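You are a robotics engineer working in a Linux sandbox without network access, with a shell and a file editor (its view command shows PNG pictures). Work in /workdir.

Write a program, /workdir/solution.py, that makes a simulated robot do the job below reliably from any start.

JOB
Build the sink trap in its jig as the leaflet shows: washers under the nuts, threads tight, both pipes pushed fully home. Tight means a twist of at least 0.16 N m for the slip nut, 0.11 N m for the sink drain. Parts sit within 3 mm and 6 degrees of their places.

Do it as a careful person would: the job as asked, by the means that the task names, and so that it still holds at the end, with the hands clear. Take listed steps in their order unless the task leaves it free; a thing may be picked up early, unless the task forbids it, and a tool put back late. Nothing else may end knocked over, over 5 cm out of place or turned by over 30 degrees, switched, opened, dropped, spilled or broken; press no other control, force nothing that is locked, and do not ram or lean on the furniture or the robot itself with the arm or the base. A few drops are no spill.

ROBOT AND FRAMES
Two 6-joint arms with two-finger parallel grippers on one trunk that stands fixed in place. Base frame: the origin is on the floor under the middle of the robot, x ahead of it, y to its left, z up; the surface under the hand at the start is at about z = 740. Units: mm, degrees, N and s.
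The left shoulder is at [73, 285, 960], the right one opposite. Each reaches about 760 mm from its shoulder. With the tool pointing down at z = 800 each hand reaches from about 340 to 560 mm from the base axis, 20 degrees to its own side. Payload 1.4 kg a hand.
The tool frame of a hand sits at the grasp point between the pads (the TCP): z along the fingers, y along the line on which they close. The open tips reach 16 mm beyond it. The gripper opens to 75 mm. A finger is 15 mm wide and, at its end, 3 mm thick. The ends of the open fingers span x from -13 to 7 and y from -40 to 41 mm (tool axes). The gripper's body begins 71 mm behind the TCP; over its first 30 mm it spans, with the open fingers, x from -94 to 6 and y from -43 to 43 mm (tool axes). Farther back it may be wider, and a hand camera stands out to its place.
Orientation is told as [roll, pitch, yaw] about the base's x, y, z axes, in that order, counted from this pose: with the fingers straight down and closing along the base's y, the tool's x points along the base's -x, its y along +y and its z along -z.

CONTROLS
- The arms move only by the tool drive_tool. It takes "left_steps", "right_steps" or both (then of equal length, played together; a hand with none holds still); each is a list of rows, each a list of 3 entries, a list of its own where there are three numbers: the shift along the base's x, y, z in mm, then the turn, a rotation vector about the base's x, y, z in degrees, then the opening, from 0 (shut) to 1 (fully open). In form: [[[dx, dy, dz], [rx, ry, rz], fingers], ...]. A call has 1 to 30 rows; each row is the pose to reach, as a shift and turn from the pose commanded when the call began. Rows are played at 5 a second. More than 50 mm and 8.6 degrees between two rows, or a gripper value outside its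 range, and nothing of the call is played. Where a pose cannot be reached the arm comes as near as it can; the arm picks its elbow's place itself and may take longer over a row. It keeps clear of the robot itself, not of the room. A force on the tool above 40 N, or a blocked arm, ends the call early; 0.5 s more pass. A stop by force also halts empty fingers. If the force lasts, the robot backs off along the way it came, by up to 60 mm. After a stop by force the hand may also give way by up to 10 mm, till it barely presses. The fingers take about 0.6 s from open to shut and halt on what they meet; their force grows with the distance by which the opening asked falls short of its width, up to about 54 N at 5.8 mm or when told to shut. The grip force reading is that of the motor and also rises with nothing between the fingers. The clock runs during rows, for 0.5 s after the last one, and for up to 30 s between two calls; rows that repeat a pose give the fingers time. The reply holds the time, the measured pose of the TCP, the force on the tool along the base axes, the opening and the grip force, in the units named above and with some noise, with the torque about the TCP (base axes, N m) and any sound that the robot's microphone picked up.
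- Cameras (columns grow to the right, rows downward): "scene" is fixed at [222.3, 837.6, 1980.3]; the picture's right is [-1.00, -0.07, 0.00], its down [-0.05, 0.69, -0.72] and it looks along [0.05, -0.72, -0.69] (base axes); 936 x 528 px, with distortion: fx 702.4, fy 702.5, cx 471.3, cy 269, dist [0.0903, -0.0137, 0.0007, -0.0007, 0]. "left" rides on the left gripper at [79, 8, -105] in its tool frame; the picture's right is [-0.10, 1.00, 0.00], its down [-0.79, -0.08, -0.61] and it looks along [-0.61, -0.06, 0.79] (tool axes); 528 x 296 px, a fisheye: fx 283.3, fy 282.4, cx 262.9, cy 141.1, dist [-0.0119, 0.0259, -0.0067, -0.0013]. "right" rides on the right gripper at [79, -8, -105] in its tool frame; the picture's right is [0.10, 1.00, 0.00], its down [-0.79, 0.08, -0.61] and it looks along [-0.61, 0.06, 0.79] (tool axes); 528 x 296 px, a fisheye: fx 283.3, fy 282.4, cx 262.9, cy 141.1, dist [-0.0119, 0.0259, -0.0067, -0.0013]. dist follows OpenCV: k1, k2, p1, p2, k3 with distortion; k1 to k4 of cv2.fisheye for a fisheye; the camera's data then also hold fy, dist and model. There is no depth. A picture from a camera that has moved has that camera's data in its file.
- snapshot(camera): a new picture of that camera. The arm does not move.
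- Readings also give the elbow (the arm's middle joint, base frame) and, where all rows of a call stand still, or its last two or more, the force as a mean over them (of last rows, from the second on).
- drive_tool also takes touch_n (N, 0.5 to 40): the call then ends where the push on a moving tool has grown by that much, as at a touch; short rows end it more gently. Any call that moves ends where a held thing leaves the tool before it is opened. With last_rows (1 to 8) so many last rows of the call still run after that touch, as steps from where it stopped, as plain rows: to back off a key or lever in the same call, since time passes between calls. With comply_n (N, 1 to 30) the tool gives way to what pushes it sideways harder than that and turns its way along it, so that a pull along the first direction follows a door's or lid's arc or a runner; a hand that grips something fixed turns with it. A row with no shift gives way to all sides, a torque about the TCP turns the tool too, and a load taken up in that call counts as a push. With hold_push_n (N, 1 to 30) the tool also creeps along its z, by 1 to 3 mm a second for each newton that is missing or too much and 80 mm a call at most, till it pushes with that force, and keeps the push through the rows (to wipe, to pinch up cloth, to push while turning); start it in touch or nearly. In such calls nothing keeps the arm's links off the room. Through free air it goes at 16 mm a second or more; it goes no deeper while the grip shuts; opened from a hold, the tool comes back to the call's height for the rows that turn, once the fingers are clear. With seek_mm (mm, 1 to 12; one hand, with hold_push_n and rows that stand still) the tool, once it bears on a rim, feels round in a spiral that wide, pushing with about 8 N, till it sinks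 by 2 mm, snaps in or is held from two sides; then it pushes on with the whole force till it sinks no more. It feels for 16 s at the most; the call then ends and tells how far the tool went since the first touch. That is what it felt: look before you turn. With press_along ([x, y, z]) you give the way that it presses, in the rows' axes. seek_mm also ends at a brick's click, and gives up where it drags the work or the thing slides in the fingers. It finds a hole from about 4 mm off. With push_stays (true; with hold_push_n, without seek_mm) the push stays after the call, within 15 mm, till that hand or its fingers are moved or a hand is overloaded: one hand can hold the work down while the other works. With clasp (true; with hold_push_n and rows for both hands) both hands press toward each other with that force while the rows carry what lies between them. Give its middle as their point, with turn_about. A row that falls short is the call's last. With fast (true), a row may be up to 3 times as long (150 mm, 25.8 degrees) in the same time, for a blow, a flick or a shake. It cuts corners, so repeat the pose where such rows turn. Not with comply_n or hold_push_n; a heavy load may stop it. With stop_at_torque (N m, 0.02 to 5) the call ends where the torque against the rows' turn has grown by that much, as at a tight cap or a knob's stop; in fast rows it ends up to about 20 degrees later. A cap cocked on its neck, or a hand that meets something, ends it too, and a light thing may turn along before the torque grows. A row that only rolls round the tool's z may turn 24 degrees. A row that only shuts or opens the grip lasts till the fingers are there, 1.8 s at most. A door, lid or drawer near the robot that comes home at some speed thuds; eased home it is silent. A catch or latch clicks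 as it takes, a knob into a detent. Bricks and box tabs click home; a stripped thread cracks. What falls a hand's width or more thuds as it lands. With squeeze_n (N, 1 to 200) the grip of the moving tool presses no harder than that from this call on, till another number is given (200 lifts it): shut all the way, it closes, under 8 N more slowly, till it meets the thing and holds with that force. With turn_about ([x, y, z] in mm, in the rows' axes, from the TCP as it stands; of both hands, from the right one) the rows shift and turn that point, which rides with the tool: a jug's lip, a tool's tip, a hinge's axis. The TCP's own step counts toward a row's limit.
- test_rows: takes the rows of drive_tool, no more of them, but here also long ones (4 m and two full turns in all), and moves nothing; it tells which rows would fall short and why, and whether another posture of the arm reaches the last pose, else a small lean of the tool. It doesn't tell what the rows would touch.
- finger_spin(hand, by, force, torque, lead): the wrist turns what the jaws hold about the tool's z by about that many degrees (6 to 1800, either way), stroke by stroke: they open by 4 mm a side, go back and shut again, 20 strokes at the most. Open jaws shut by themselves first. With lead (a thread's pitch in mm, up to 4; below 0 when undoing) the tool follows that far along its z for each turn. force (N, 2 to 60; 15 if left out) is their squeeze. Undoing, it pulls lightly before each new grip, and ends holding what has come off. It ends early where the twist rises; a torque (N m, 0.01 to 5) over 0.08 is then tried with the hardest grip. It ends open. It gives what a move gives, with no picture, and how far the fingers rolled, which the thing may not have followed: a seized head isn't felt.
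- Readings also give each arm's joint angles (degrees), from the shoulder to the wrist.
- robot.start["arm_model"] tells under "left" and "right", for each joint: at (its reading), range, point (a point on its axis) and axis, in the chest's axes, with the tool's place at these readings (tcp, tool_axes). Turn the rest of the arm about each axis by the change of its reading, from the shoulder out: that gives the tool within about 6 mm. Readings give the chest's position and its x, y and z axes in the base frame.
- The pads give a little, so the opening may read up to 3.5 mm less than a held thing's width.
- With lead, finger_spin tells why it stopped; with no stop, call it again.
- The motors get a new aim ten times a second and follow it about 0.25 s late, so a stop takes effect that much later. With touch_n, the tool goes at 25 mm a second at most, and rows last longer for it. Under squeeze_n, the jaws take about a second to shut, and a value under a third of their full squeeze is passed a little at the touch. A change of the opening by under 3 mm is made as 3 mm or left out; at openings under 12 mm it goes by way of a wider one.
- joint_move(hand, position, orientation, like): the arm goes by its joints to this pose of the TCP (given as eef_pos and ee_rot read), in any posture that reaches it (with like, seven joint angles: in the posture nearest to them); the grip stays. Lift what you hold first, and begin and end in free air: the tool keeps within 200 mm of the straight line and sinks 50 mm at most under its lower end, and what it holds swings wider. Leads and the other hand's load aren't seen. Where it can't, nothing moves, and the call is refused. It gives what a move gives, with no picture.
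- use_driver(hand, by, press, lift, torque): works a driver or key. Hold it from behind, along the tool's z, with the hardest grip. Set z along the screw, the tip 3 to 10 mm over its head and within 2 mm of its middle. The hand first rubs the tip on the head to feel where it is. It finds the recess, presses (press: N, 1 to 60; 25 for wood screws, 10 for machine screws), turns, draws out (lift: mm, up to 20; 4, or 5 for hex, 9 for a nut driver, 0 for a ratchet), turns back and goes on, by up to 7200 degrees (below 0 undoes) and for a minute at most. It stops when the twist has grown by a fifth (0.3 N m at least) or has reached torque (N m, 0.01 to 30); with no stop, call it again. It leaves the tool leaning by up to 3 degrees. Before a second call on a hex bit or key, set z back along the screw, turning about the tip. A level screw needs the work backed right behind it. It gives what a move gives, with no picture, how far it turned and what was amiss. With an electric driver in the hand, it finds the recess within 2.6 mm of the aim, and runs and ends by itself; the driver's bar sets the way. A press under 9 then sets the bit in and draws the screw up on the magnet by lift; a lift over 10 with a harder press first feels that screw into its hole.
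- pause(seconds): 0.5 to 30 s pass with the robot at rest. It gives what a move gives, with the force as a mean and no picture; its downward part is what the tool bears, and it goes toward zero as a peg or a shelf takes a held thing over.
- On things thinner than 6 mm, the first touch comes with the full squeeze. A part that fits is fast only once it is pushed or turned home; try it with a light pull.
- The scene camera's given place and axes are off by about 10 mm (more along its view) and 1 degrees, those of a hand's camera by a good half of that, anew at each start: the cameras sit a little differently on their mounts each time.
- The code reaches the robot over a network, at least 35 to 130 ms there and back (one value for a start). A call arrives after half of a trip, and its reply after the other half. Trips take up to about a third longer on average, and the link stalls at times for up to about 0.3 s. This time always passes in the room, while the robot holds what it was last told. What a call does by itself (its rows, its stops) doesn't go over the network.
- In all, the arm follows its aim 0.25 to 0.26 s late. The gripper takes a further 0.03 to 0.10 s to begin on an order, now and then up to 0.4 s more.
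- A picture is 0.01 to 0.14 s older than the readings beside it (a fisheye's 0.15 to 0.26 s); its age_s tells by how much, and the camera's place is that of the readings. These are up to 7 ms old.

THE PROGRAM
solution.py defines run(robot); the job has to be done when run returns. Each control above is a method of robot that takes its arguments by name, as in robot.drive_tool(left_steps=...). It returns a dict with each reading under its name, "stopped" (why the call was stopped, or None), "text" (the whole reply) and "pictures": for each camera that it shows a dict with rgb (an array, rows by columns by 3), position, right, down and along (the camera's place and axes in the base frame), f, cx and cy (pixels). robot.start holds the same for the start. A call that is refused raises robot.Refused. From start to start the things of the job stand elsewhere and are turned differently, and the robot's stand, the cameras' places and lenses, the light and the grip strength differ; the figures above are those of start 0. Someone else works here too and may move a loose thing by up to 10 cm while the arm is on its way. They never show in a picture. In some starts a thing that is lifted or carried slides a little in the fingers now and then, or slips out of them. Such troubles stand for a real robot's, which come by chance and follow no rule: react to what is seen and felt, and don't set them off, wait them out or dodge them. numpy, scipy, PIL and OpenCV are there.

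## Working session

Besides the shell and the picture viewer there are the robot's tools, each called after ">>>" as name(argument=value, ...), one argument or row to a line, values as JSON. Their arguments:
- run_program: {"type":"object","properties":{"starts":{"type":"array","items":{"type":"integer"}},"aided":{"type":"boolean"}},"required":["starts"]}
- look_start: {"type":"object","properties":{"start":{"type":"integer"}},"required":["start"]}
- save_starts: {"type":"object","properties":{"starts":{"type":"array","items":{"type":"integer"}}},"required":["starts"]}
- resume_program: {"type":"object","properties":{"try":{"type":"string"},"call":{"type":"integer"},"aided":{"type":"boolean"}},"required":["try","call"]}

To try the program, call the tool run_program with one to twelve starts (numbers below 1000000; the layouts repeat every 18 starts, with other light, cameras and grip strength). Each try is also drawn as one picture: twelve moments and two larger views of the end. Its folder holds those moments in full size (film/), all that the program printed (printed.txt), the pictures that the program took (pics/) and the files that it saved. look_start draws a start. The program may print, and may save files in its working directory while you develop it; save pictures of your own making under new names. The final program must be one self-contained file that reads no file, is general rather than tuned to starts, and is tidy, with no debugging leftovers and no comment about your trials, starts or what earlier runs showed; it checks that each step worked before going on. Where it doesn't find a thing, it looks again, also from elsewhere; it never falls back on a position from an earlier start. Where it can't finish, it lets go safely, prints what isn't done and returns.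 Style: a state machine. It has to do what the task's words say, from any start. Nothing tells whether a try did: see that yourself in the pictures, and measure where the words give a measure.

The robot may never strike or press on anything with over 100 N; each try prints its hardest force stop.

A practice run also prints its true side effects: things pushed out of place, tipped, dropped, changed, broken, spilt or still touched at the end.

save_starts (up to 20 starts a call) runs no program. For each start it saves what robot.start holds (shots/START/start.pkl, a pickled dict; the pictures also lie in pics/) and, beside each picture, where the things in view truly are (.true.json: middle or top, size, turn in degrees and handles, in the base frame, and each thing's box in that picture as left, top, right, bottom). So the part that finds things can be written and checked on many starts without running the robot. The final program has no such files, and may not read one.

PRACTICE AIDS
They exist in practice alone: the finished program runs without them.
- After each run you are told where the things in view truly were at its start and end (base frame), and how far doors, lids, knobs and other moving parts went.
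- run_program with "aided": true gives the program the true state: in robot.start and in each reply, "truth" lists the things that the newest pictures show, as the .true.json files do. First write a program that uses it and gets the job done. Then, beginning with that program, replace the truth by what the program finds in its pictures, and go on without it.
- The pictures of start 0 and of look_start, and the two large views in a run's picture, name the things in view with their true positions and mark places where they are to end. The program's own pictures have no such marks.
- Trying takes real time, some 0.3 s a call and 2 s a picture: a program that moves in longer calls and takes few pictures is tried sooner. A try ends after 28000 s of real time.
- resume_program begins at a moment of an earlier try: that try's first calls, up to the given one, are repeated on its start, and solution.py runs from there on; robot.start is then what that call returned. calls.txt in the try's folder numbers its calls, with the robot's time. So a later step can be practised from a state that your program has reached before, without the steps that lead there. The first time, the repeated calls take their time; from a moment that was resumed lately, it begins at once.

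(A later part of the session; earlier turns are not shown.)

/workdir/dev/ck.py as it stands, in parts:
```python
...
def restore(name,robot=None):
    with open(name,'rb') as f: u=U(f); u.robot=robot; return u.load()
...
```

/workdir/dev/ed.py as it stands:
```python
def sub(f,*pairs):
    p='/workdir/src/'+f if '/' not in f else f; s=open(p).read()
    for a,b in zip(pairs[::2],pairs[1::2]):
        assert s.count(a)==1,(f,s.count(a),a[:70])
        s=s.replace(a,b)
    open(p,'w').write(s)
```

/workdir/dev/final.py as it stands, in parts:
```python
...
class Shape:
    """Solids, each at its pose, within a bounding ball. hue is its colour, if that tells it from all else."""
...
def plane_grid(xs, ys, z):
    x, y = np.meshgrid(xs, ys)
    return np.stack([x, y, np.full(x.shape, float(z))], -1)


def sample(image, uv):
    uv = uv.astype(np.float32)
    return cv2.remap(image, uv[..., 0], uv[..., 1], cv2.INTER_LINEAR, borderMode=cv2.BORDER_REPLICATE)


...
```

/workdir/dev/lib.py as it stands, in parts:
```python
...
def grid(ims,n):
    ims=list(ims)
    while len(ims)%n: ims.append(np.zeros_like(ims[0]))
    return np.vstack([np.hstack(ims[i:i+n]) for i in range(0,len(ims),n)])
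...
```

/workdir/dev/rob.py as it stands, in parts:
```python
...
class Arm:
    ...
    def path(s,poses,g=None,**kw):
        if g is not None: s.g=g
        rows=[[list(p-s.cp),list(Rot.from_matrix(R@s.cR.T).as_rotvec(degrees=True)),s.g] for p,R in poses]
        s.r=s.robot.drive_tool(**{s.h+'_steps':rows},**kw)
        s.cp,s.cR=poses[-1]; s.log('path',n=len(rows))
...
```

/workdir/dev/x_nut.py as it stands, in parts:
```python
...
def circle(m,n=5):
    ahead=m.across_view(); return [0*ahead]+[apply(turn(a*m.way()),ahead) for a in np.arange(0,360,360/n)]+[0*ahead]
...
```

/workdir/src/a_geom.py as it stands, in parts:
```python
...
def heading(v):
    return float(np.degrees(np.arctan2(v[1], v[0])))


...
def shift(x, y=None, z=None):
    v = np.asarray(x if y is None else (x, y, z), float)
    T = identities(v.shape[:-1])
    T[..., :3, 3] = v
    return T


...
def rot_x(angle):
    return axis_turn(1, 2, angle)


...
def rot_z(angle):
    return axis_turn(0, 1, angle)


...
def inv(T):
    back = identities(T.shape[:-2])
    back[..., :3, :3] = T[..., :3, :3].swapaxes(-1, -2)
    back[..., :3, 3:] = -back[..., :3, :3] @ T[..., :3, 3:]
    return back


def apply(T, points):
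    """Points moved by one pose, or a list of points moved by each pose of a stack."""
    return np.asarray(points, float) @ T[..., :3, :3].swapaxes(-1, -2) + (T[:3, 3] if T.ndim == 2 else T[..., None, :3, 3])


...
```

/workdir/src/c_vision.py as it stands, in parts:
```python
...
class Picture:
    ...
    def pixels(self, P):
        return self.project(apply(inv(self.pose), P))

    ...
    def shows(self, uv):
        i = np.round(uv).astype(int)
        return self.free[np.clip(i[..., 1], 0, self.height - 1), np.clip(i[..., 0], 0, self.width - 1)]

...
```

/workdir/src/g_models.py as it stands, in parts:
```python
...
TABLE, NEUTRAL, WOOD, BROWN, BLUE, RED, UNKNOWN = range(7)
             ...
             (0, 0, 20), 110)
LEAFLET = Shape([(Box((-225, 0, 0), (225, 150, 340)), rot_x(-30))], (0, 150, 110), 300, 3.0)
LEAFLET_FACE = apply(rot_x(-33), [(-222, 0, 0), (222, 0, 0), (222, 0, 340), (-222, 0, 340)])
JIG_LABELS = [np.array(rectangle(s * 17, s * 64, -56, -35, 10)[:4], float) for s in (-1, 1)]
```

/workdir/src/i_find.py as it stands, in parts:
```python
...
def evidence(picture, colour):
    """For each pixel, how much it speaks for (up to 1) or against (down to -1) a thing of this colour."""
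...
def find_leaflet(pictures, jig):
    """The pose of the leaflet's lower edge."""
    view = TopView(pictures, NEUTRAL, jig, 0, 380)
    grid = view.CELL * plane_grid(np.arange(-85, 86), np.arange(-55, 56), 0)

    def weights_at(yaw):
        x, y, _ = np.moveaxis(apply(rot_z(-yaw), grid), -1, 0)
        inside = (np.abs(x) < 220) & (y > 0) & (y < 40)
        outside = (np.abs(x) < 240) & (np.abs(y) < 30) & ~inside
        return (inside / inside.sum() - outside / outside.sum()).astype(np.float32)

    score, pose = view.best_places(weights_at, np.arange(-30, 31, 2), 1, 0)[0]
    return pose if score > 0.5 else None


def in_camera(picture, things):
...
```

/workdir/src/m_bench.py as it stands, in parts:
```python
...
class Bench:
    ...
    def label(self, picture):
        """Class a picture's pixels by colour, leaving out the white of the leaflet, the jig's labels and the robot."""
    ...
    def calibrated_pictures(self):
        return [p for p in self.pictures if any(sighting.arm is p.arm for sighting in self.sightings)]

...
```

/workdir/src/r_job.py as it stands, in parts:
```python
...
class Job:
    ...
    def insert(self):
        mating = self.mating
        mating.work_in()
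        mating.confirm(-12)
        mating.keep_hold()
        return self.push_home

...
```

View /workdir/start0/pics/000_scene.png

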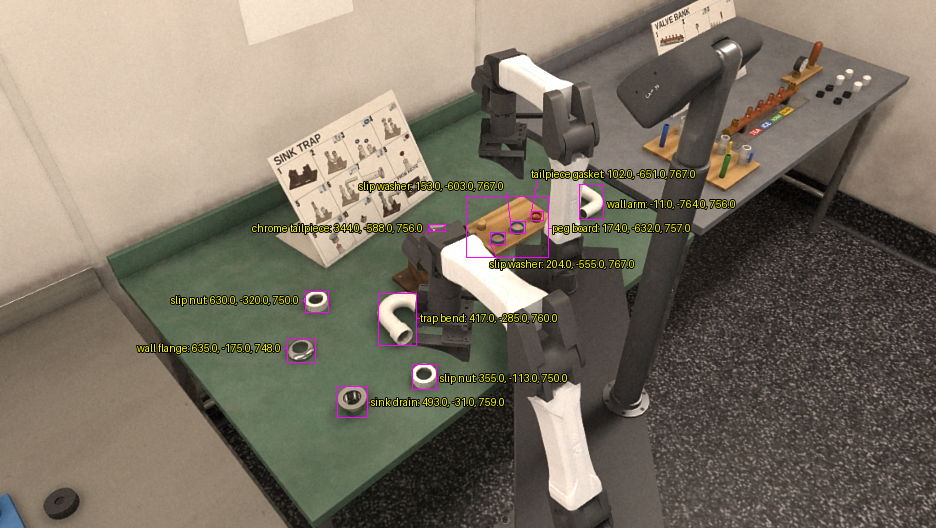

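```bash
cd /workdir/dev; cat > t18.py <<'E'
from ck import *
s=int(sys.argv[1])
d='/workdir/runs/077_start%d'%s; job,_=restore(glob.glob(d+'/ck_*_take_stock.pkl')[0]); b=job.bench
F=apply(b.leaflet.pose,LEAFLET_FACE)
pts=np.vstack([np.linspace(F[i],F[(i+1)%4],80) for i in range(4)])
ims=[]
for p in b.calibrated_pictures():
    uv=p.pixels(pts); sh=p.shows(uv)
    if sh.mean()>0.1:
        im=p.rgb.copy()
        for u in uv[sh]: cv2.circle(im,tuple(np.round(u).astype(int)),1,(255,0,0),-1)
        ims.append((sh.mean(),im[...,::-1]))
print(len(ims))
ims=[i for _,i in sorted(ims,key=lambda x:-x[0])][:9]
cv2.imwrite('v.png',grid(ims,3))
E
python t18.py 180; sed -n 1,140p ../src/c_vision.py
```

```text
25


# ---------------------------------------------------------------- pictures and model fitting

class Picture:
    """One camera picture with its lens model and edge gradients."""

    def __init__(self, data):
        self.rgb = np.asarray(data['rgb'])
        self.height, self.width = self.rgb.shape[:2]
        self.focal = np.array([data['f'], data.get('fy', data['f'])], float)
        self.centre = np.array([data['cx'], data['cy']], float)
        self.dist = np.array(data.get('dist', np.zeros(5)), float)
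        self.fisheye = data.get('model') == 'fisheye'
        u, _, vt = np.linalg.svd(np.array([data['right'], data['down'], data['along']], float).T)
        self.told = shift(data['position'])
        self.told[:3, :3] = u @ vt
        self.pose = self.told
        self.free = np.zeros((self.height, self.width), bool)
        self.free[2:-2, 2:-2] = True

    def project(self, X):
        """Pixels of points given in the camera's frame."""
        k = self.dist
        if self.fisheye:
            r = np.hypot(X[..., 0], X[..., 1]) + 1e-9
            t = np.minimum(np.arctan2(r, X[..., 2]), 1.3)
            s = t * t
            scale = t * (1 + s * (k[0] + s * (k[1] + s * (k[2] + s * k[3])))) / r
            return X[..., :2] * scale[..., None] * self.focal + self.centre
        depth = np.maximum(X[..., 2], 0.4 * np.hypot(X[..., 0], X[..., 1]) + 1e-6)
        x, y = X[..., 0] / depth, X[..., 1] / depth
        s = x * x + y * y
        g = 1 + s * (k[0] + s * (k[1] + s * k[4]))
        return np.stack([x * g + 2 * k[2] * x * y + k[3] * (s + 2 * x * x),
                         y * g + k[2] * (s + 2 * y * y) + 2 * k[3] * x * y], -1) * self.focal + self.centre

    def pixels(self, P):
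        return self.project(apply(inv(self.pose), P))

    def rays(self, uv):
        """Directions, in the camera's frame, through pixels."""
        uv = np.asarray(uv, float)
        K = np.array([[self.focal[0], 0, self.centre[0]], [0, self.focal[1], self.centre[1]], [0, 0, 1]])
        undistort = cv2.fisheye.undistortPoints if self.fisheye else cv2.undistortPoints
        n = undistort(uv.reshape(-1, 1, 2), K, self.dist).reshape(uv.shape)
        return unit(np.concatenate([n, np.ones(n.shape[:-1] + (1,))], -1))

    def on_level(self, uv, z):
        ray = self.rays(uv) @ self.pose[:3, :3].T
        return self.pose[:3, 3] + ray * ((z - self.pose[2, 3]) / np.minimum(ray[..., 2], -0.02))[..., None]

    def shows(self, uv):
        i = np.round(uv).astype(int)
        return self.free[np.clip(i[..., 1], 0, self.height - 1), np.clip(i[..., 0], 0, self.width - 1)]

    def paint(self, image, corners, value):
        """Fill the place of a flat face, given in the camera's frame, in an image of this picture's size."""
        rim = np.linspace(corners, np.roll(corners, -1, 0), 7).swapaxes(0, 1).reshape(-1, 3)
        cv2.fillPoly(image, [np.round(self.project(rim)).astype(np.int32)], value)

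    @functools.lru_cache(maxsize=8)
    def gradients(self):
        """Slopes of brightness and of two colour contrasts, and the local brightness to scale them by."""
        rgb = self.rgb.astype(np.float32)
        grey = rgb.mean(2)
        colour = np.dstack([rgb[..., 0] - rgb[..., 1], 0.6 * (rgb[..., 2] - rgb[..., :2].mean(2))])
        layers = np.dstack([cv2.GaussianBlur(grey, (0, 0), 0.6), 1.6 * cv2.GaussianBlur(colour, (0, 0), 0.9)])
        return (cv2.Scharr(layers, -1, 1, 0) / 32, cv2.Scharr(layers, -1, 0, 1) / 32,
                cv2.GaussianBlur(grey, (0, 0), 4) + 0.3 * float(np.median(grey)) + 5)

    @functools.lru_cache(maxsize=2)
    def ridges(self):
        """For eight directions of the normal, how near each pixel is to a clear edge (0 to 1)."""
        gx, gy, level = self.gradients()
        pixels, maps = plane_grid(np.arange(self.width), np.arange(self.height), 0)[..., :2], []
        for c, s in np.float32(rot_z(22.5 * np.arange(8))[:, :2, 0]):
            edge = np.sqrt(np.maximum(np.sum((gx * c + gy * s) ** 2 - 2 * (gy * c - gx * s) ** 2, -1), 0))
            peak = edge >= np.maximum(sample(edge, pixels + (c, s)), sample(edge, pixels - (c, s)))
            ridge = peak * np.clip((edge / level - 0.012) / 0.08, 0, 1) ** 0.7
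            maps.append(np.max([share * cv2.dilate(ridge, cv2.getStructuringElement(cv2.MORPH_ELLIPSE, (size, size)))
                                for size, share in ((1, 1.0), (3, 0.7), (5, 0.35), (7, 0.15))], 0))
        return np.where(self.free, np.array(maps), np.float32(0.25))

    @functools.lru_cache(maxsize=4)
    def close_to(self, hue):
        return cv2.dilate((self.hues == hue).astype(np.float32), cv2.getStructuringElement(cv2.MORPH_ELLIPSE, (5, 5)))

    def edge_strength(self, uv, normal):
        """How strong an edge with these normals is at pixels uv (points by samples by 2)."""
        gx, gy, level = (sample(layer, uv) for layer in self.gradients())
        nx, ny = normal[:, 0, None, None], normal[:, 1, None, None]
        across, along = np.sum((gx * nx + gy * ny) ** 2, -1), np.sum((gy * nx - gx * ny) ** 2, -1)
        return np.sqrt(np.maximum(across - 2 * along, 0)), level


def plane_grid(xs, ys, z):
    x, y = np.meshgrid(xs, ys)
    return np.stack([x, y, np.full(x.shape, float(z))], -1)


def sample(image, uv):
    uv = uv.astype(np.float32)
    return cv2.remap(image, uv[..., 0], uv[..., 1], cv2.INTER_LINEAR, borderMode=cv2.BORDER_REPLICATE)


class Outline:
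    """The visible edges of a shape in one picture, to be matched with the picture's edges."""
    FAINT, CLEAR = 0.012, 0.05

    def __init__(self, picture, shape, T, others=(), spacing=3.0, mask=True):
        """T is the shape's pose in the camera's frame; others are (shape, pose in that frame)."""
        self.picture, self.hue = picture, shape.hue
        eye = inv(T)[:3, 3]
        P, along = shape.edges(eye, spacing * norm(eye - shape.middle) / picture.focal[0])
        uv = picture.project(apply(T, P))
        inside = np.all((uv > 2) & (uv < [picture.width - 3, picture.height - 3]), 1)
        self.masked = mask
        length = np.linalg.norm(np.cross(along, unit(eye - P)), axis=1)
        evenly = np.diff(np.floor(np.cumsum(np.minimum(1.2 * length, 1))), prepend=0) > 0
        keep = (picture.shows(uv) if mask else inside) & (length > 0.2) & evenly
        P, along = P[keep], along[keep]
        keep = ~shape.hides(P, eye)
        P, along = P[keep], along[keep]
        for other, U in others:
            keep = ~other.hides(apply(inv(U) @ T, P), inv(U)[:3, 3])
            P, along = P[keep], along[keep]
        self.points, self.along, self.count = P, along, len(P)

    def projected(self, T):
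        uv = self.picture.project(apply(T, self.points))
        d = unit(self.picture.project(apply(T, self.points + 0.1 * self.along)) - uv)
        return uv, np.stack([d[:, 1], -d[:, 0]], 1)

    def match_at(self, T, offsets):
        """Mean edge match (0 to 1) of the outline when shifted by each of the pixel offsets."""
        uv, normal = self.projected(T)
        every = max(1, self.count // 150)
        uv, normal = uv[::every, None] + offsets, normal[::every]
        strength, level = self.picture.edge_strength(uv, normal)
```

View /workdir/dev/v.png

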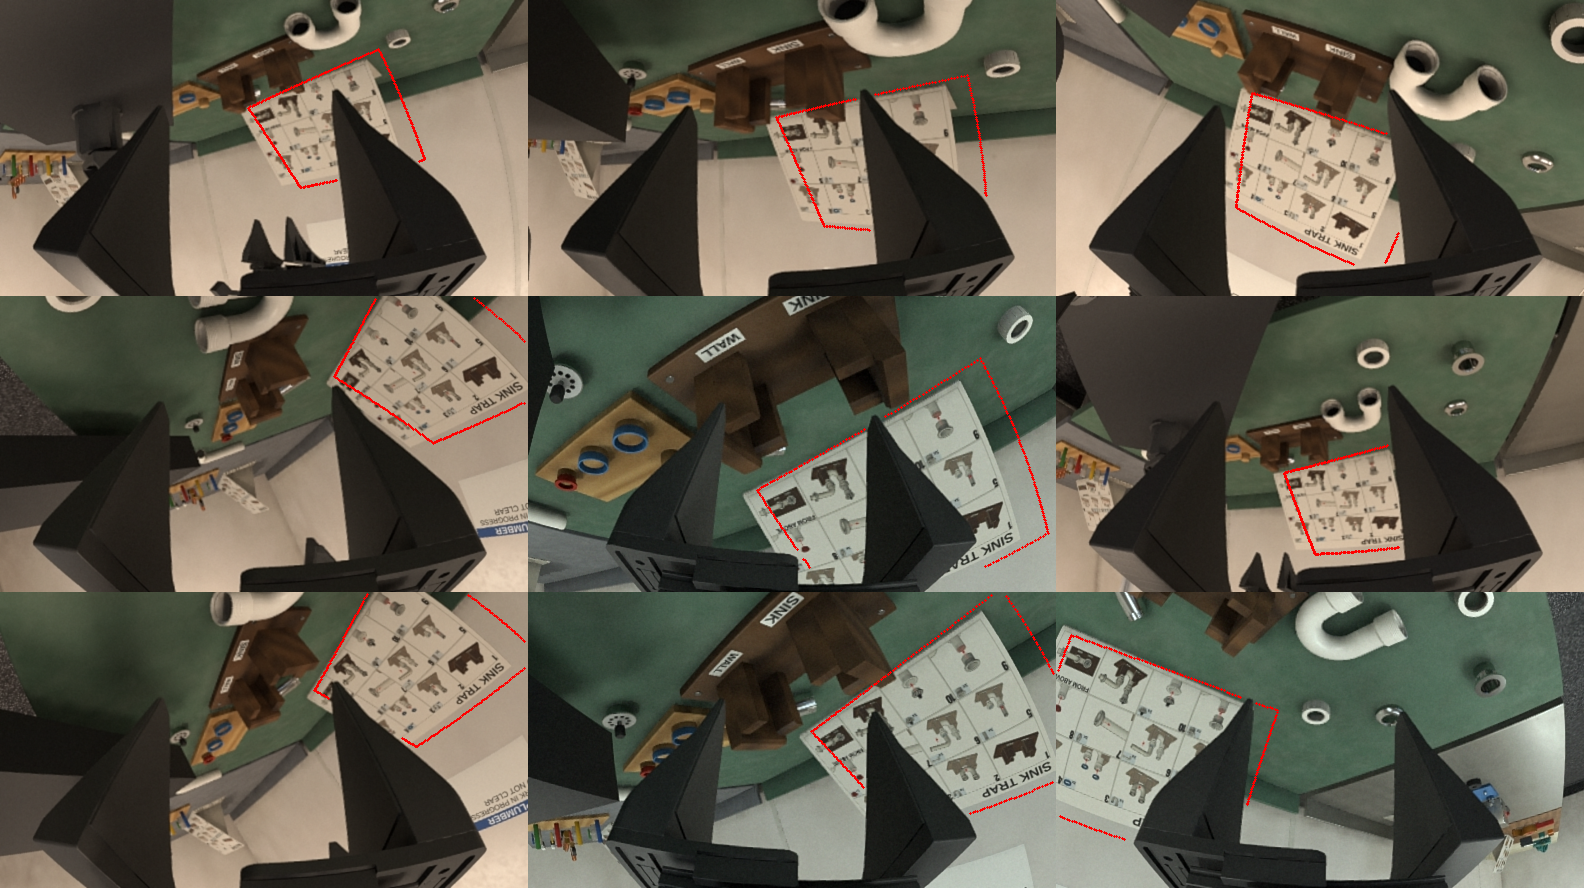

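```bash
cd /workdir/dev; sed -n 140,266p ../src/c_vision.py; sed -n 135,231p ../src/i_find.py
```

```text
        strength, level = self.picture.edge_strength(uv, normal)
        match = np.clip((strength / level - 0.5 * self.FAINT) / self.CLEAR, 0, 1) ** 0.7
        return (np.where(self.picture.shows(uv), match, 0.15) if self.masked else match).mean(0)

    def search(self, T, doubt, chance):
        """The nudge of the shape, within about the covariance `doubt`, that best lays the outline on edges."""
        picture, every = self.picture, max(1, self.count // 80)
        P, normal = self.points[::every], self.projected(T)[1][::every]
        ridges = picture.ridges() * (1.0 if self.hue is None else picture.close_to(self.hue))
        direction = np.round(np.degrees(np.arctan2(normal[:, 1], normal[:, 0])) / 22.5).astype(int) % 8
        motions = np.array([np.tile(e, (len(P), 1)) for e in np.eye(3)] + [np.radians(np.cross(e, P)) for e in np.eye(3)]) @ T[:3, :3].T
        X, prior = apply(T, P), np.linalg.inv(doubt)
        J = np.sum((picture.project(X + 0.01 * motions) - picture.project(X)) * normal, -1) * 100
        nudges = chance.multivariate_normal(np.zeros(6), 2 * doubt, 4000)
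        for blur in (3.0, 1.6, 1.0, 0.6, 0.0):
            u, v = np.moveaxis(np.round(picture.project(X + np.tensordot(nudges, motions, 1))).astype(int), -1, 0)
            match = ridges[direction, v.clip(0, picture.height - 1), u.clip(0, picture.width - 1)].mean(1)
            best = nudges[np.argsort(0.005 * np.sum(nudges @ prior * nudges, 1) - match)[:int(10 + 30 * blur)]]
            if blur:
                scatter = np.linalg.inv((2 + 4 / blur) * prior + 3 * J @ J.T / (len(P) * blur ** 2))
                nudges = np.vstack([best, chance.choice(best, 1200) + chance.multivariate_normal(np.zeros(6), scatter, 1200)])
        return best[0]

    def seek(self, T, reach):
        """Find up to three picture edges near each outline point."""
        self.uv, self.normal = self.projected(T)
        steps = np.arange(-reach - 0.5, reach + 0.75, 0.5)
        spots = self.uv[:, None] + self.normal[:, None] * steps[:, None]
        side = np.stack([-self.normal[:, 1], self.normal[:, 0]], 1)[:, None]
        s, level = self.picture.edge_strength(spots, self.normal)
        s = (s + sum(self.picture.edge_strength(spots + k * side, self.normal)[0] for k in (-1.2, 1.2))) / 3
        a, b, c = s[:, :-2], s[:, 1:-1], s[:, 2:]
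        peak = np.where((b > a) & (b >= c), b / level[:, 1:-1], 0)
        if self.masked:
            peak *= self.picture.shows(spots[:, 1:-1])
        if self.hue is not None:
            peak *= sample(self.picture.close_to(self.hue), spots[:, 1:-1])
        place = steps[1:-1] + 0.25 * (c - a) / np.maximum(2 * b - a - c, 1e-6)
        best = np.argsort(-peak, 1)[:, :3]
        peak, self.found = np.take_along_axis(peak, best, 1), np.take_along_axis(place, best, 1)
        self.worth = np.clip((peak - self.FAINT) / self.CLEAR, 0, 1) ** 0.7 * (0.4 + 0.6 * peak / (peak[:, :1] + 1e-9))

    def errors(self, T, scale):
        """Distance of each point from its best edge, and the weight of that match."""
        moved = np.sum((self.picture.project(apply(T, self.points)) - self.uv) * self.normal, 1)
        error = moved[:, None] - self.found
        weight = self.worth / (1 + (error / scale) ** 2) ** 2
        best = np.argmax(weight, 1)[:, None]
        return np.take_along_axis(error, best, 1)[:, 0], np.take_along_axis(weight, best, 1)[:, 0]

    def equations(self, T, scale):
        """Normal equations for a nudge of the shape in its own frame."""
        error, weight = self.errors(T, scale)
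        X = apply(T, self.points)
        uv = self.picture.project(X)
        slope = np.stack([np.sum((self.picture.project(X + 0.01 * e) - uv) * self.normal, 1) for e in np.eye(3)], 1)
        slope = 100 * slope @ T[:3, :3]
        J = np.hstack([slope, np.radians(np.cross(self.points, slope))])
        weight = weight / (1.3 * max(scale, 1.0)) ** 2
        return J.T @ (J * weight[:, None]), J.T @ (error * weight)

    def support(self, T):
        """Share of the outline that lies on picture edges."""
        if self.count < 8:
            return 0.0
        self.seek(T, 2)
        error, weight = self.errors(T, 1.5)
        return float(np.mean((np.abs(error) < 1.2) & (weight > 0.1)))


def linearised(poses_of, x):
    """The poses for the numbers x, and how each pose is nudged by each number."""
    poses = np.array(poses_of(x))
    return poses, np.stack([1e3 * as_nudge(inv(poses) @ np.array(poses_of(x + 1e-3 * e))) for e in np.eye(len(x))], -1)


def sought(poses_of, outlines, doubt, x, chance):
    """Numbers near x, within the covariance `doubt`, found by a wide search for each outline that is not None."""
    change = np.zeros(len(x))
    for outline, T, chain in zip(outlines, *linearised(poses_of, x)):
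        if outline is not None and outline.count >= 20:
            own = chain @ doubt @ chain.T + 1e-4 * np.eye(6)
            change += doubt @ chain.T @ np.linalg.solve(own, outline.search(T, own, chance) - chain @ change)
    return x + change


def fit(poses_of, outlines, spread, stages, x=None):
    """Find the numbers x, expected within `spread` of zero, for which poses_of(x) lays the outlines on the edges.

    Returns x and its information matrix.
    """
    prior = np.diag(1.0 / np.square(spread)) if np.ndim(spread) == 1 else spread
    x = np.zeros(len(prior)) if x is None else np.array(x, float)
    H = prior
    for reach in stages:
        poses, chains = linearised(poses_of, x)
        used = [i for i, outline in enumerate(outlines) if outline.count >= 8]
        for i in used:
            outlines[i].seek(poses[i], reach)
        for scale in (0.7 * reach, 0.5 * reach, 0.4 * reach):
            H, g = prior.copy(), prior @ x
            for i in used:
                A, b = outlines[i].equations(poses[i], scale)
                H += chains[i].T @ A @ chains[i]
                g += chains[i].T @ b
            x = x - np.linalg.solve(H, g)
            poses = poses_of(x)
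    return x, H


def pixel_offsets(radius, step):
    line = np.arange(-int(radius / step), int(radius / step) + 1) * step
    offsets = np.stack(np.meshgrid(line, line), -1).reshape(-1, 2).astype(float)
    return offsets[np.hypot(*offsets.T) <= radius + 1e-6]


def slid(outline, T, radius, count=1):
    """The best poses, best first, that result from sliding the outline over the picture by up to `radius` pixels."""
    offsets = pixel_offsets(radius, 1.5)
    match = outline.match_at(T, offsets) * (1 - 0.2 * (np.hypot(*offsets.T) / radius) ** 2)
    middle = outline.picture.project(apply(T, outline.points.mean(0)))
    poses = []
    for _ in range(count):
        best = offsets[np.argmax(match)]
        match[np.hypot(*(offsets - best).T) < 5] = -1
        poses.append(swing(*outline.picture.rays(np.array([middle, middle + best]))) @ T)
    return poses
    middle = apply(T, thing.shape.middle)
    facing, depth = swing(UP, middle), norm(middle)
    half, play = int(1.15 * thing.shape.radius / cell) + 4, int(reach / cell)
    P = apply(inv(facing) @ T, thing.shape.surface(1.5))
    mirrors_no_table = seen_from_above(apply(picture.pose @ facing, P)) if thing.colour == CHROME else slice(None)
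    weights = stencil(P[:, :2] / P[:, 2:] * depth, cell, half, mirrors_no_table)
    line = cell * np.arange(-half - play, half + play + 1)
    grid = apply(facing, plane_grid(line, line, depth))
    patch = sample(evidence(picture, thing.colour), picture.project(grid))
    known = sample((picture.kind != UNKNOWN).astype(np.float32), picture.project(grid))
    for shape, U in others:
        hidden = shape.hides(apply(inv(U), grid[::3, ::3].reshape(-1, 3) * (1 - 25 / depth)), inv(U)[:3, 3])
        known[np.kron(hidden.reshape(grid[::3, ::3].shape[:2]), np.ones((3, 3), bool))[:len(line), :len(line)]] = 0
    scores = cv2.matchTemplate(patch * known, weights, cv2.TM_CCORR)
    judged = cv2.matchTemplate(known, np.abs(weights), cv2.TM_CCORR)
    away = np.linalg.norm(plane_grid(*[np.arange(-play, play + 1)] * 2, 0), axis=-1) / max(play, 1)
    i, j = np.unravel_index(np.argmax(scores / (judged + 0.5) - 0.1 * away ** 2), scores.shape)
    return scores[i, j] / (judged[i, j] + 0.05), judged[i, j] / 2, swing(middle, grid[half + i, half + j]) @ T


def locate(thing, guess, pictures, others, reach=20.0, least=0.0, chance=None):
    """Fit a thing, starting from a guess of its pose, in the pictures that show it best. Returns a score and its pose.

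    With a source of chance, a poor fit is followed by wider searches.
    """
    shape, middle = thing.shape, apply(guess, thing.shape.middle)
    others = [other for other in others if norm(other.middle - middle) < other.shape.radius + shape.radius + 90]
    skin = apply(guess, shape.surface(8.0))
    worth = {p: np.mean(p.shows(p.pixels(skin))) ** 2 * 300 / max(norm(p.pose[:3, 3] - middle), 150) for p in pictures}
    views = []
    for p in sorted(pictures, key=worth.get, reverse=True)[:5]:
        if worth[p] > 0.1 * max(worth.values()) > 0:
            match, judged, T = silhouette_match(p, thing, inv(p.pose) @ guess, in_camera(p, others), reach)
            views.append((judged * worth[p] + 1e-6, match, p, p.pose @ T))
    views = sorted(views, key=lambda view: -view[0])[:3]
    if not views:
        return 0.0, guess
    weights, matches, pictures, poses = zip(*[view for view in views if view[0] > 0.2 * views[0][0]])
    match = np.average(matches, weights=weights)
    if match < least:
        return 0.0, guess

    rays = [unit(apply(T, shape.middle) - p.pose[:3, 3]) for p, T in zip(pictures, poses)]
    across = [np.eye(3) - np.outer(ray, ray) for ray in rays]
    prior = np.diag([0.01, 0.01, 0.15])
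    centre = np.linalg.solve(prior + sum(across), prior @ middle + sum(A @ p.pose[:3, 3] for A, p in zip(across, pictures)))
    start = shift(centre - middle) @ guess
    slips = [turn_vector(swing(centre - p.pose[:3, 3], ray))@p.pose[:3, :3] for p, ray in zip(pictures, rays)]

    def pose_of(x):
        return about(centre, nudge(x)) @ start

    def poses_of(x):
        return [turn(slip) @ inv(p.pose) @ pose_of(x) for p, slip in zip(pictures, x[6:].reshape(-1, 3))]

    def outlines_at(x):
        return [Outline(p, shape, T, in_camera(p, others)) for p, T in zip(pictures, poses_of(x))]

    def attempt(x, first_stages):
        for stages in (first_stages, (3, 2)):
            outlines = outlines_at(x)
            x, _ = fit(poses_of, outlines, spread, stages, x)
        return np.average([outline.support(T) for outline, T in zip(outlines, poses_of(x))], weights=weights), x

    first, spread = np.append(np.zeros(6), slips), np.array([10, 10, 4, 3, 3, 8] + [0.5, 0.5, 0.2] * len(pictures))
    support, x = attempt(first, (6, 4))
    for share in (0.4, 0.7, 0.5) if chance else ():
        if support < 0.85:
            found = sought(poses_of, outlines_at(first)[:1], np.diag((share * spread) ** 2), first, chance)
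            support, x = max((support, x), attempt(found, (3,)), key=lambda one: one[0])
    match = np.average([silhouette_match(p, thing, T, in_camera(p, others), 2)[0] for p, T in zip(pictures, poses_of(x))], weights=weights)
    light = np.average([shine(p, shape, T) for p, T in zip(pictures, poses_of(x))], weights=weights)
    doubt = {WHITE: 0.6 - light, CHROME: light - 0.5}.get(thing.colour, 0.0)
    return (match + support) / 2 - 0.5 * max(doubt, 0.0), pose_of(x)


def thread_vote(picture, T, others):
    """Above zero if the tailpiece, at pose T in the camera's frame, shows its thread at its upper end.

    The thread breaks the streaks of light that run along the smooth tube.
    """
    eye = inv(T)[:3, 3]
    around = np.radians(heading(eye)) + np.arcsin(np.linspace(-0.75, 0.75, 21))[:, None]
    light = np.log(picture.rgb.astype(np.float32).mean(2) + 25)
    breaks = []
    for heights in (85 - np.arange(6, 22, 0.5), np.arange(6, 22, 0.5)):
        P = apply(T, np.stack(np.broadcast_arrays(16 * np.cos(around), 16 * np.sin(around), heights), -1))
        uv = picture.project(P)
        seen = picture.shows(uv)
        for shape, U in others:
            seen &= ~shape.hides(apply(inv(U), P.reshape(-1, 3)), inv(U)[:3, 3]).reshape(seen.shape)
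        strips = sample(light, uv)[seen.all(1)]
        if len(strips) < 10:
            return 0.0
        steps = np.sqrt(np.abs(strips[:, 4:] - strips[:, :-4]) + 0.004).mean(0) ** 2
        breaks.append(steps[4:15].max() / (steps[19:].mean() + 0.02))
    return float(np.log(breaks[0] / breaks[1]))
```

```bash
cd /workdir/dev; cat > t19.py <<'E'
from ck import *
from scipy.optimize import minimize
ims=[]
for s in (180,183,186,190,181,185):
    d='/workdir/runs/077_start%d'%s; job,_=restore(glob.glob(d+'/ck_*_take_stock.pkl')[0]); b=job.bench
    ps=b.calibrated_pictures(); L=b.leaflet.pose
    def pts(x,xs,zs):
        X,Z=np.meshgrid(xs,zs); P=np.stack([X,0*X,Z],-1)
        return apply(L@shift(0,x[0],0)@rot_z(x[1])@rot_x(-x[2]),P)
    greys=[cv2.GaussianBlur(p.rgb.mean(2).astype(np.float32),(0,0),1.0) for p in ps]
    def rect(x,xs,zs):
        P=pts(x,xs,zs); out=[]
        for p,g in zip(ps,greys):
            uv=p.pixels(P); ok=p.shows(uv)&(sample((p.hues==BROWN).astype(np.float32),uv)<2)
            v=sample(g,uv); 
            if ok.mean()>0.15: out.append((v/np.percentile(v[ok],85),ok))
        return out
    def cost(x):
        o=rect(x,np.arange(-180,180,4.),np.arange(30,280,4.))
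        V=np.array([v for v,_ in o]); W=np.array([w for _,w in o]); V=np.clip(V,0.3,1)
        m=(V*W).sum(0)/(W.sum(0)+1e-6)
        return (np.abs(V-m)*W).sum()/W.sum()
    best=min((minimize(cost,[y,0,t],method='Nelder-Mead',options=dict(initial_simplex=np.array([y,0,t])+np.vstack([np.zeros(3),np.diag([8,3,4])]),xatol=.1,fatol=1e-5)) for y,t in ((0,30),(10,24))),key=lambda r:r.fun)
    print(s,best.x.round(1),best.fun)
    o=rect(best.x,np.arange(-280,280,1.),np.arange(380,-40,-1.))
    V=np.array([np.where(w,v,np.nan) for v,w in o]); m=np.nan_to_num(np.nanmedian(V,0))
    im=cv2.cvtColor(np.clip(m*220,0,255).astype(np.uint8),cv2.COLOR_GRAY2BGR)
    for x in (-200,0,200): im[:,280+x]=(0,0,255)
    for z in (0,100,200,300): im[380-z]=(0,0,255)
    ims.append(im)
cv2.imwrite('v.png',grid(ims,3))
E
time python t19.py 2>&1 | grep -v -i warn | grep -v nanmed
```

```text
180 [ 0.4 -6.1 29.5] 0.03821948088561466
183 [ 8.  -0.7 29.7] 0.036731671501386065
186 [ 9.2  1.7 30. ] 0.03590212845214194
190 [ 6.8  1.1 30.2] 0.027917275576056885
181 [ 9.5 -1.6 29.9] 0.034045521344291466
185 [ 6.3 -0.3 30.2] 0.04432603716282133
real	0m19.519s
user	0m19.235s
sys	0m0.445s
```

View /workdir/dev/v.png

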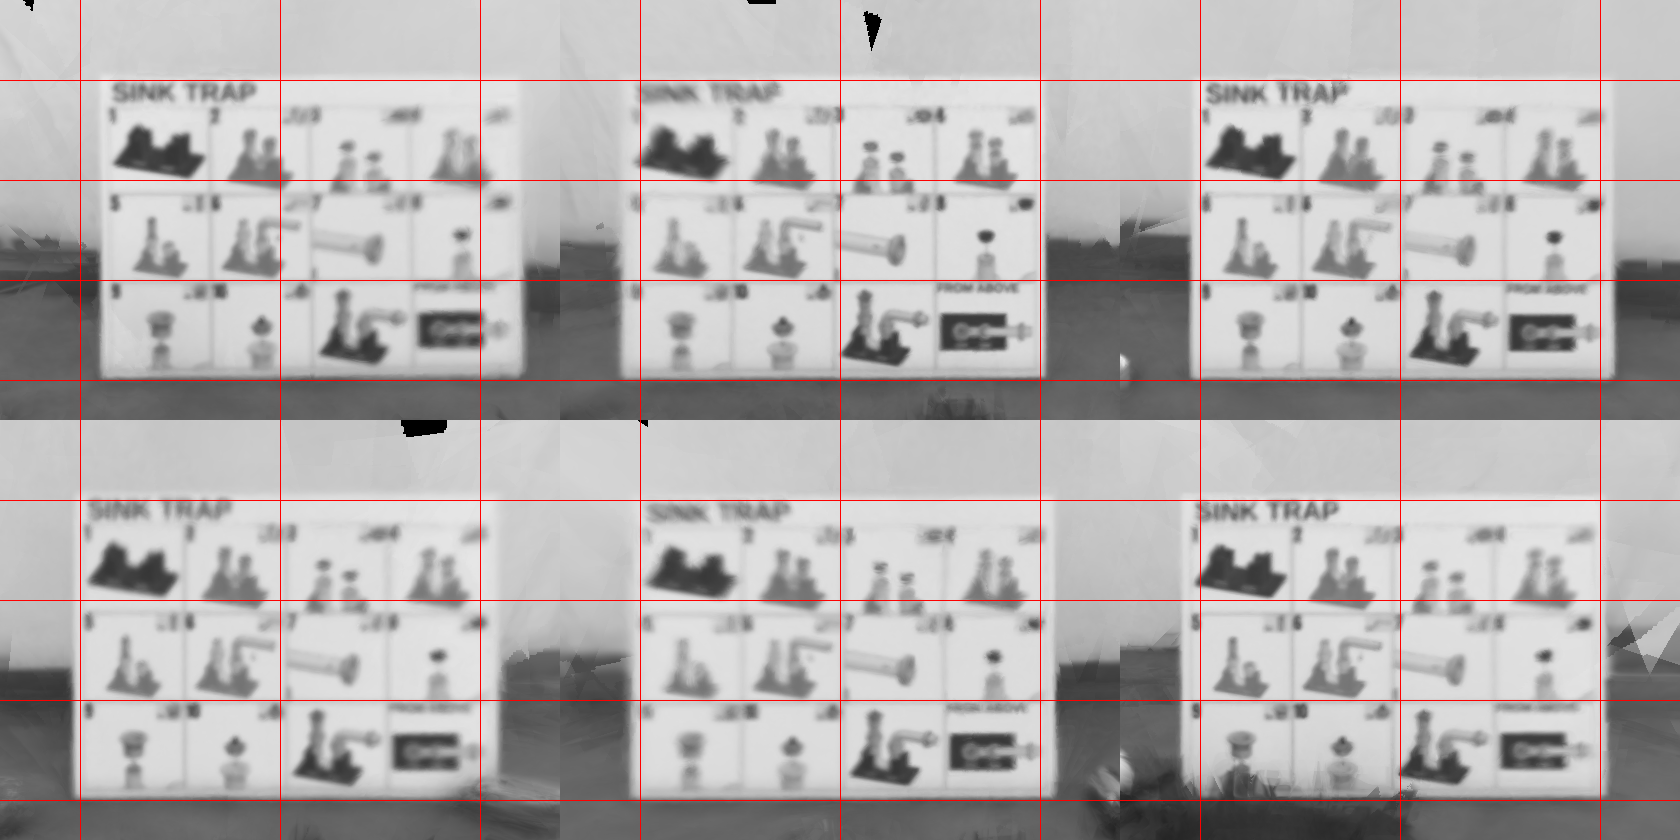

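```bash
cd /workdir/src; head -22 a_geom.py; cat ../dev/ed.py; cat ../dev/t15.py; cat ../dev/t16.py; grep -n "STRETCHED" *.py
```

```text
import collections
import contextlib
import copy
import functools
import heapq
import itertools

import cv2
import numpy as np
from scipy.optimize import least_squares
from scipy.spatial import ConvexHull
from scipy.spatial.distance import cdist
from scipy.spatial.transform import Rotation

cv2.setNumThreads(1)

# ---------------------------------------------------------------- geometry
# Lengths are mm, angles degrees, poses 4 x 4 matrices (or stacks of them).

TABLE_Z = 740.0
UP = np.array([0.0, 0.0, 1.0])
IDENTITY = np.eye(4)
def sub(f,*pairs):
    p='/workdir/src/'+f if '/' not in f else f; s=open(p).read()
    for a,b in zip(pairs[::2],pairs[1::2]):
        assert s.count(a)==1,(f,s.count(a),a[:70])
        s=s.replace(a,b)
    open(p,'w').write(s)
from rp import *
from ck import *
d='/workdir/runs/077_start180'
f=sorted(glob.glob(d+'/ck_*_search.pkl'),key=lambda f:int(f.split('ck_')[1].split('_')[0]))[2]; a=int(f.split('ck_')[1].split('_')[0])
job,_=restore(f); b=job.bench; part=b.parts[5]; print(f,part.last_seen)
ns=sorted(int(os.path.basename(g).split('_')[0]) for g in glob.glob(d+'/pics/*.json')); ns=[n for n in ns if a<n<=884]
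pics=[replay('077_start180',n,b)[1] for n in ns]
print('leaflet',b.leaflet.pose[:3,3],heading(b.leaflet.pose[:3,0]),'jig',b.jig.pose[:3,3],heading(b.jig.pose[:3,0]))
off=np.array([0,0,0.]); P=apply(b.jig.pose@inv(shift(343,-449,740)@rot_z(-136)),np.array([623,-424,756.])); print(P); print('in leaflet frame',apply(inv(b.leaflet.pose),P))
b.without_trap(pics); v=b.top_view(pics,CHROME); im=np.clip((v.map+1)*127,0,255).astype(np.uint8)
im=cv2.cvtColor(cv2.resize(im,None,fx=2.5,fy=2.5),cv2.COLOR_GRAY2BGR); cv2.imwrite('v.png',im)
for tilt in part.tilts:
    for g in v.places_for(part,tilt,4):
        s,T=b.judge(part,g,pics,thorough=False); print(tilt,apply(g,part.shape.middle).round(),round(s,2),apply(T,part.shape.middle).round())
pickle.dump(ns,open('/tmp/ns.pkl','wb'))
from ck import *
d='/workdir/runs/077_start190'
for n,m in ((1298,1300),(1609,1612),(1777,1779)):
    job,_=restore(glob.glob(d+'/ck_%d_handle.pkl'%n)[0]); b=job.bench; mv=job.move; arm=mv.arm
    q=arm.links.joints(mv.backed(mv.tool)); print(n,mv.kind,'goal q',q.round(),'tool',mv.backed(mv.tool)[:3,3].round(),'tilt %d'%angle_between(mv.tool[:3,2],-UP),mv.way)
    job2,_=restore(glob.glob(d+'/ck_%d_*.pkl'%m)[0]); a2=job2.bench.arms[1]
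    for name,qq in (('goal',q),('stuck',a2.joints())):
        balls=arm_balls(arm,qq,hand_balls(arm.side,mv.opening)); out=[]
        for t in b.things():
            g=t.distance(balls[:,:3])-balls[:,3]
            if g.min()<30: out.append('%s %.0f ball %d r%d at %s'%(t.name,g.min(),g.argmin(),balls[g.argmin(),3],balls[g.argmin(),:3].round()))
        print('  ',name,qq.round(),arm.links.tool(qq)[:3,3].round(),out)
print('jig',b.jig.pose[:3,3],heading(b.jig.pose[:3,0]),'leaflet',b.leaflet.pose[:3,3],heading(b.leaflet.pose[:3,0]),'roll',b.parts[0].deviation())
for f in sorted(glob.glob('/workdir/shots/*/pics/*scene*.true.json'))[:1]: print(f,[t for t in json.load(open(f)) if 'leaf' in t['name']])
e_kin.py:8:STRETCHED = 41.0  # the elbow's angle below which the arm follows its commands poorly
j_space.py:147:    usable = (joint_margin(Q) > 4) & (Q[:, 2] > STRETCHED)
n_route.py:11:        return self.kind == 'pick' and self.arm.links.joints(self.tool)[2] < STRETCHED
```

```bash
cd /workdir/src; python - <<'E'
import sys; sys.path.insert(0,'/workdir/dev')
from ed import sub
sub('a_geom.py','from scipy.optimize import least_squares\n','from scipy.optimize import least_squares, minimize\n')
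sub('g_models.py','''LEAFLET = Shape([(Box((-225, 0, 0), (225, 150, 340)), rot_x(-30))], (0, 150, 110), 300, 3.0)
LEAFLET_FACE = apply(rot_x(-33), [(-222, 0, 0), (222, 0, 0), (222, 0, 340), (-222, 0, 340)])
''','''LEAFLET = Shape([(Box((-214, -1, 0), (214, 150, 315)), rot_x(-30))], (0, 150, 100), 300, 3.0)
LEAFLET_FACE = apply(rot_x(-30), [(-216, 0, -2), (216, 0, -2), (216, 0, 315), (-216, 0, 315)])
''')
sub('i_find.py','''    return pose if score > 0.5 else None

''','''    return fit_leaflet(pictures, pose) if score > 0.5 else None


def fit_leaflet(pictures, pose):
    """Move the leaflet from a rough pose to where the lower part of its border divides white from what is not."""
    votes = [evidence(picture, NEUTRAL) for picture in pictures]
    grid = plane_grid(np.arange(-255, 256, 2), np.arange(-41, 80, 2), 0).reshape(-1, 3)
    inset = np.minimum(212 - np.abs(grid[:, 0]), grid[:, 1] - 2)

    def moved(x):
        return pose @ shift(x[0], x[1], 0) @ rot_z(x[2] / 4)

    def misfit(x, near):
        P = apply(moved(x) @ rot_x(60), grid[near])[None]
        return -np.sign(inset[near]) @ sum(sample(vote, picture.pixels(P))[0] for picture, vote in zip(pictures, votes))

    for band in (40, 10):
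        options = dict(initial_simplex=0.4 * band * np.eye(4, 3, -1), xatol=0.5, fatol=np.inf)
        pose = moved(minimize(misfit, np.zeros(3), (np.abs(inset) < band,), 'Nelder-Mead', options=options).x)
    return pose

''')
E
cd ../dev; cat > t20.py <<'E'
from ck import *
ims=[]
for s in range(180,192):
    d='/workdir/runs/077_start%d'%s; job,_=restore(glob.glob(d+'/ck_*_take_stock.pkl')[0]); b=job.bench
    ps=b.calibrated_pictures(); t=time.time(); old=b.leaflet.pose
    b.leaflet.pose=None
    for p in ps: b.label(p)
    L=find_leaflet(ps,b.jig.pose); J=inv(b.jig.pose)@L
    print(s,(inv(old)@L)[:2,3].round(),'%.1f'%heading((inv(old)@L)[:3,0]),'in jig',J[:2,3].round(),'%.1f'%heading(J[:3,0]),'%.1fs'%(time.time()-t))
    X,Z=np.meshgrid(np.arange(-260,260,1.25),np.arange(160,-40,-1.25)); P=apply(L@rot_x(-30),np.stack([X,0*X,Z],-1)); V=[]
    for p in ps:
        uv=p.pixels(P); ok=p.shows(uv); v=sample(p.rgb.mean(2).astype(np.float32),uv)
        if ok.mean()>0.15: V.append(np.where(ok,v/np.percentile(v[ok],85),np.nan))
    im=cv2.cvtColor(np.clip(np.nan_to_num(np.nanmedian(V,0))*220,0,255).astype(np.uint8),cv2.COLOR_GRAY2BGR)
    for x in (-212,212): im[::3,int((260+x)/1.25)]=(0,0,255)
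    im[int(158/1.25),::3]=(0,0,255); ims.append(im)
cv2.imwrite('v.png',grid(ims,3))
E
python t20.py 2>&1 | grep -v -i "warn\|nanmed"
```

```text
180 [32. -6.] -5.6 in jig [  0. 226.] 8.5 4.2s
181 [5. 5.] -1.2 in jig [-140.  207.] -6.8 3.4s
182 [-5.  3.] 0.3 in jig [ 82. 195.] -1.9 3.8s
183 [-6.  3.] -0.2 in jig [-126.  157.] -0.0 3.5s
184 [-0. -0.] -0.7 in jig [-117.  226.] -6.7 3.9s
185 [-8.  4.] -0.6 in jig [126.  90.] 3.0 3.8s
186 [2. 4.] 1.7 in jig [ 24. 226.] 9.5 3.7s
187 [6. 4.] -0.4 in jig [ 53. 214.] 1.8 4.4s
188 [3. 6.] 1.2 in jig [  5. 168.] 0.9 3.9s
189 [-1.  0.] 0.1 in jig [ 34. 168.] 5.7 3.9s
190 [4. 1.] 0.3 in jig [ 82. 190.] -6.0 3.9s
191 [9. 2.] -0.4 in jig [ 89. 226.] 14.6 4.0s
```

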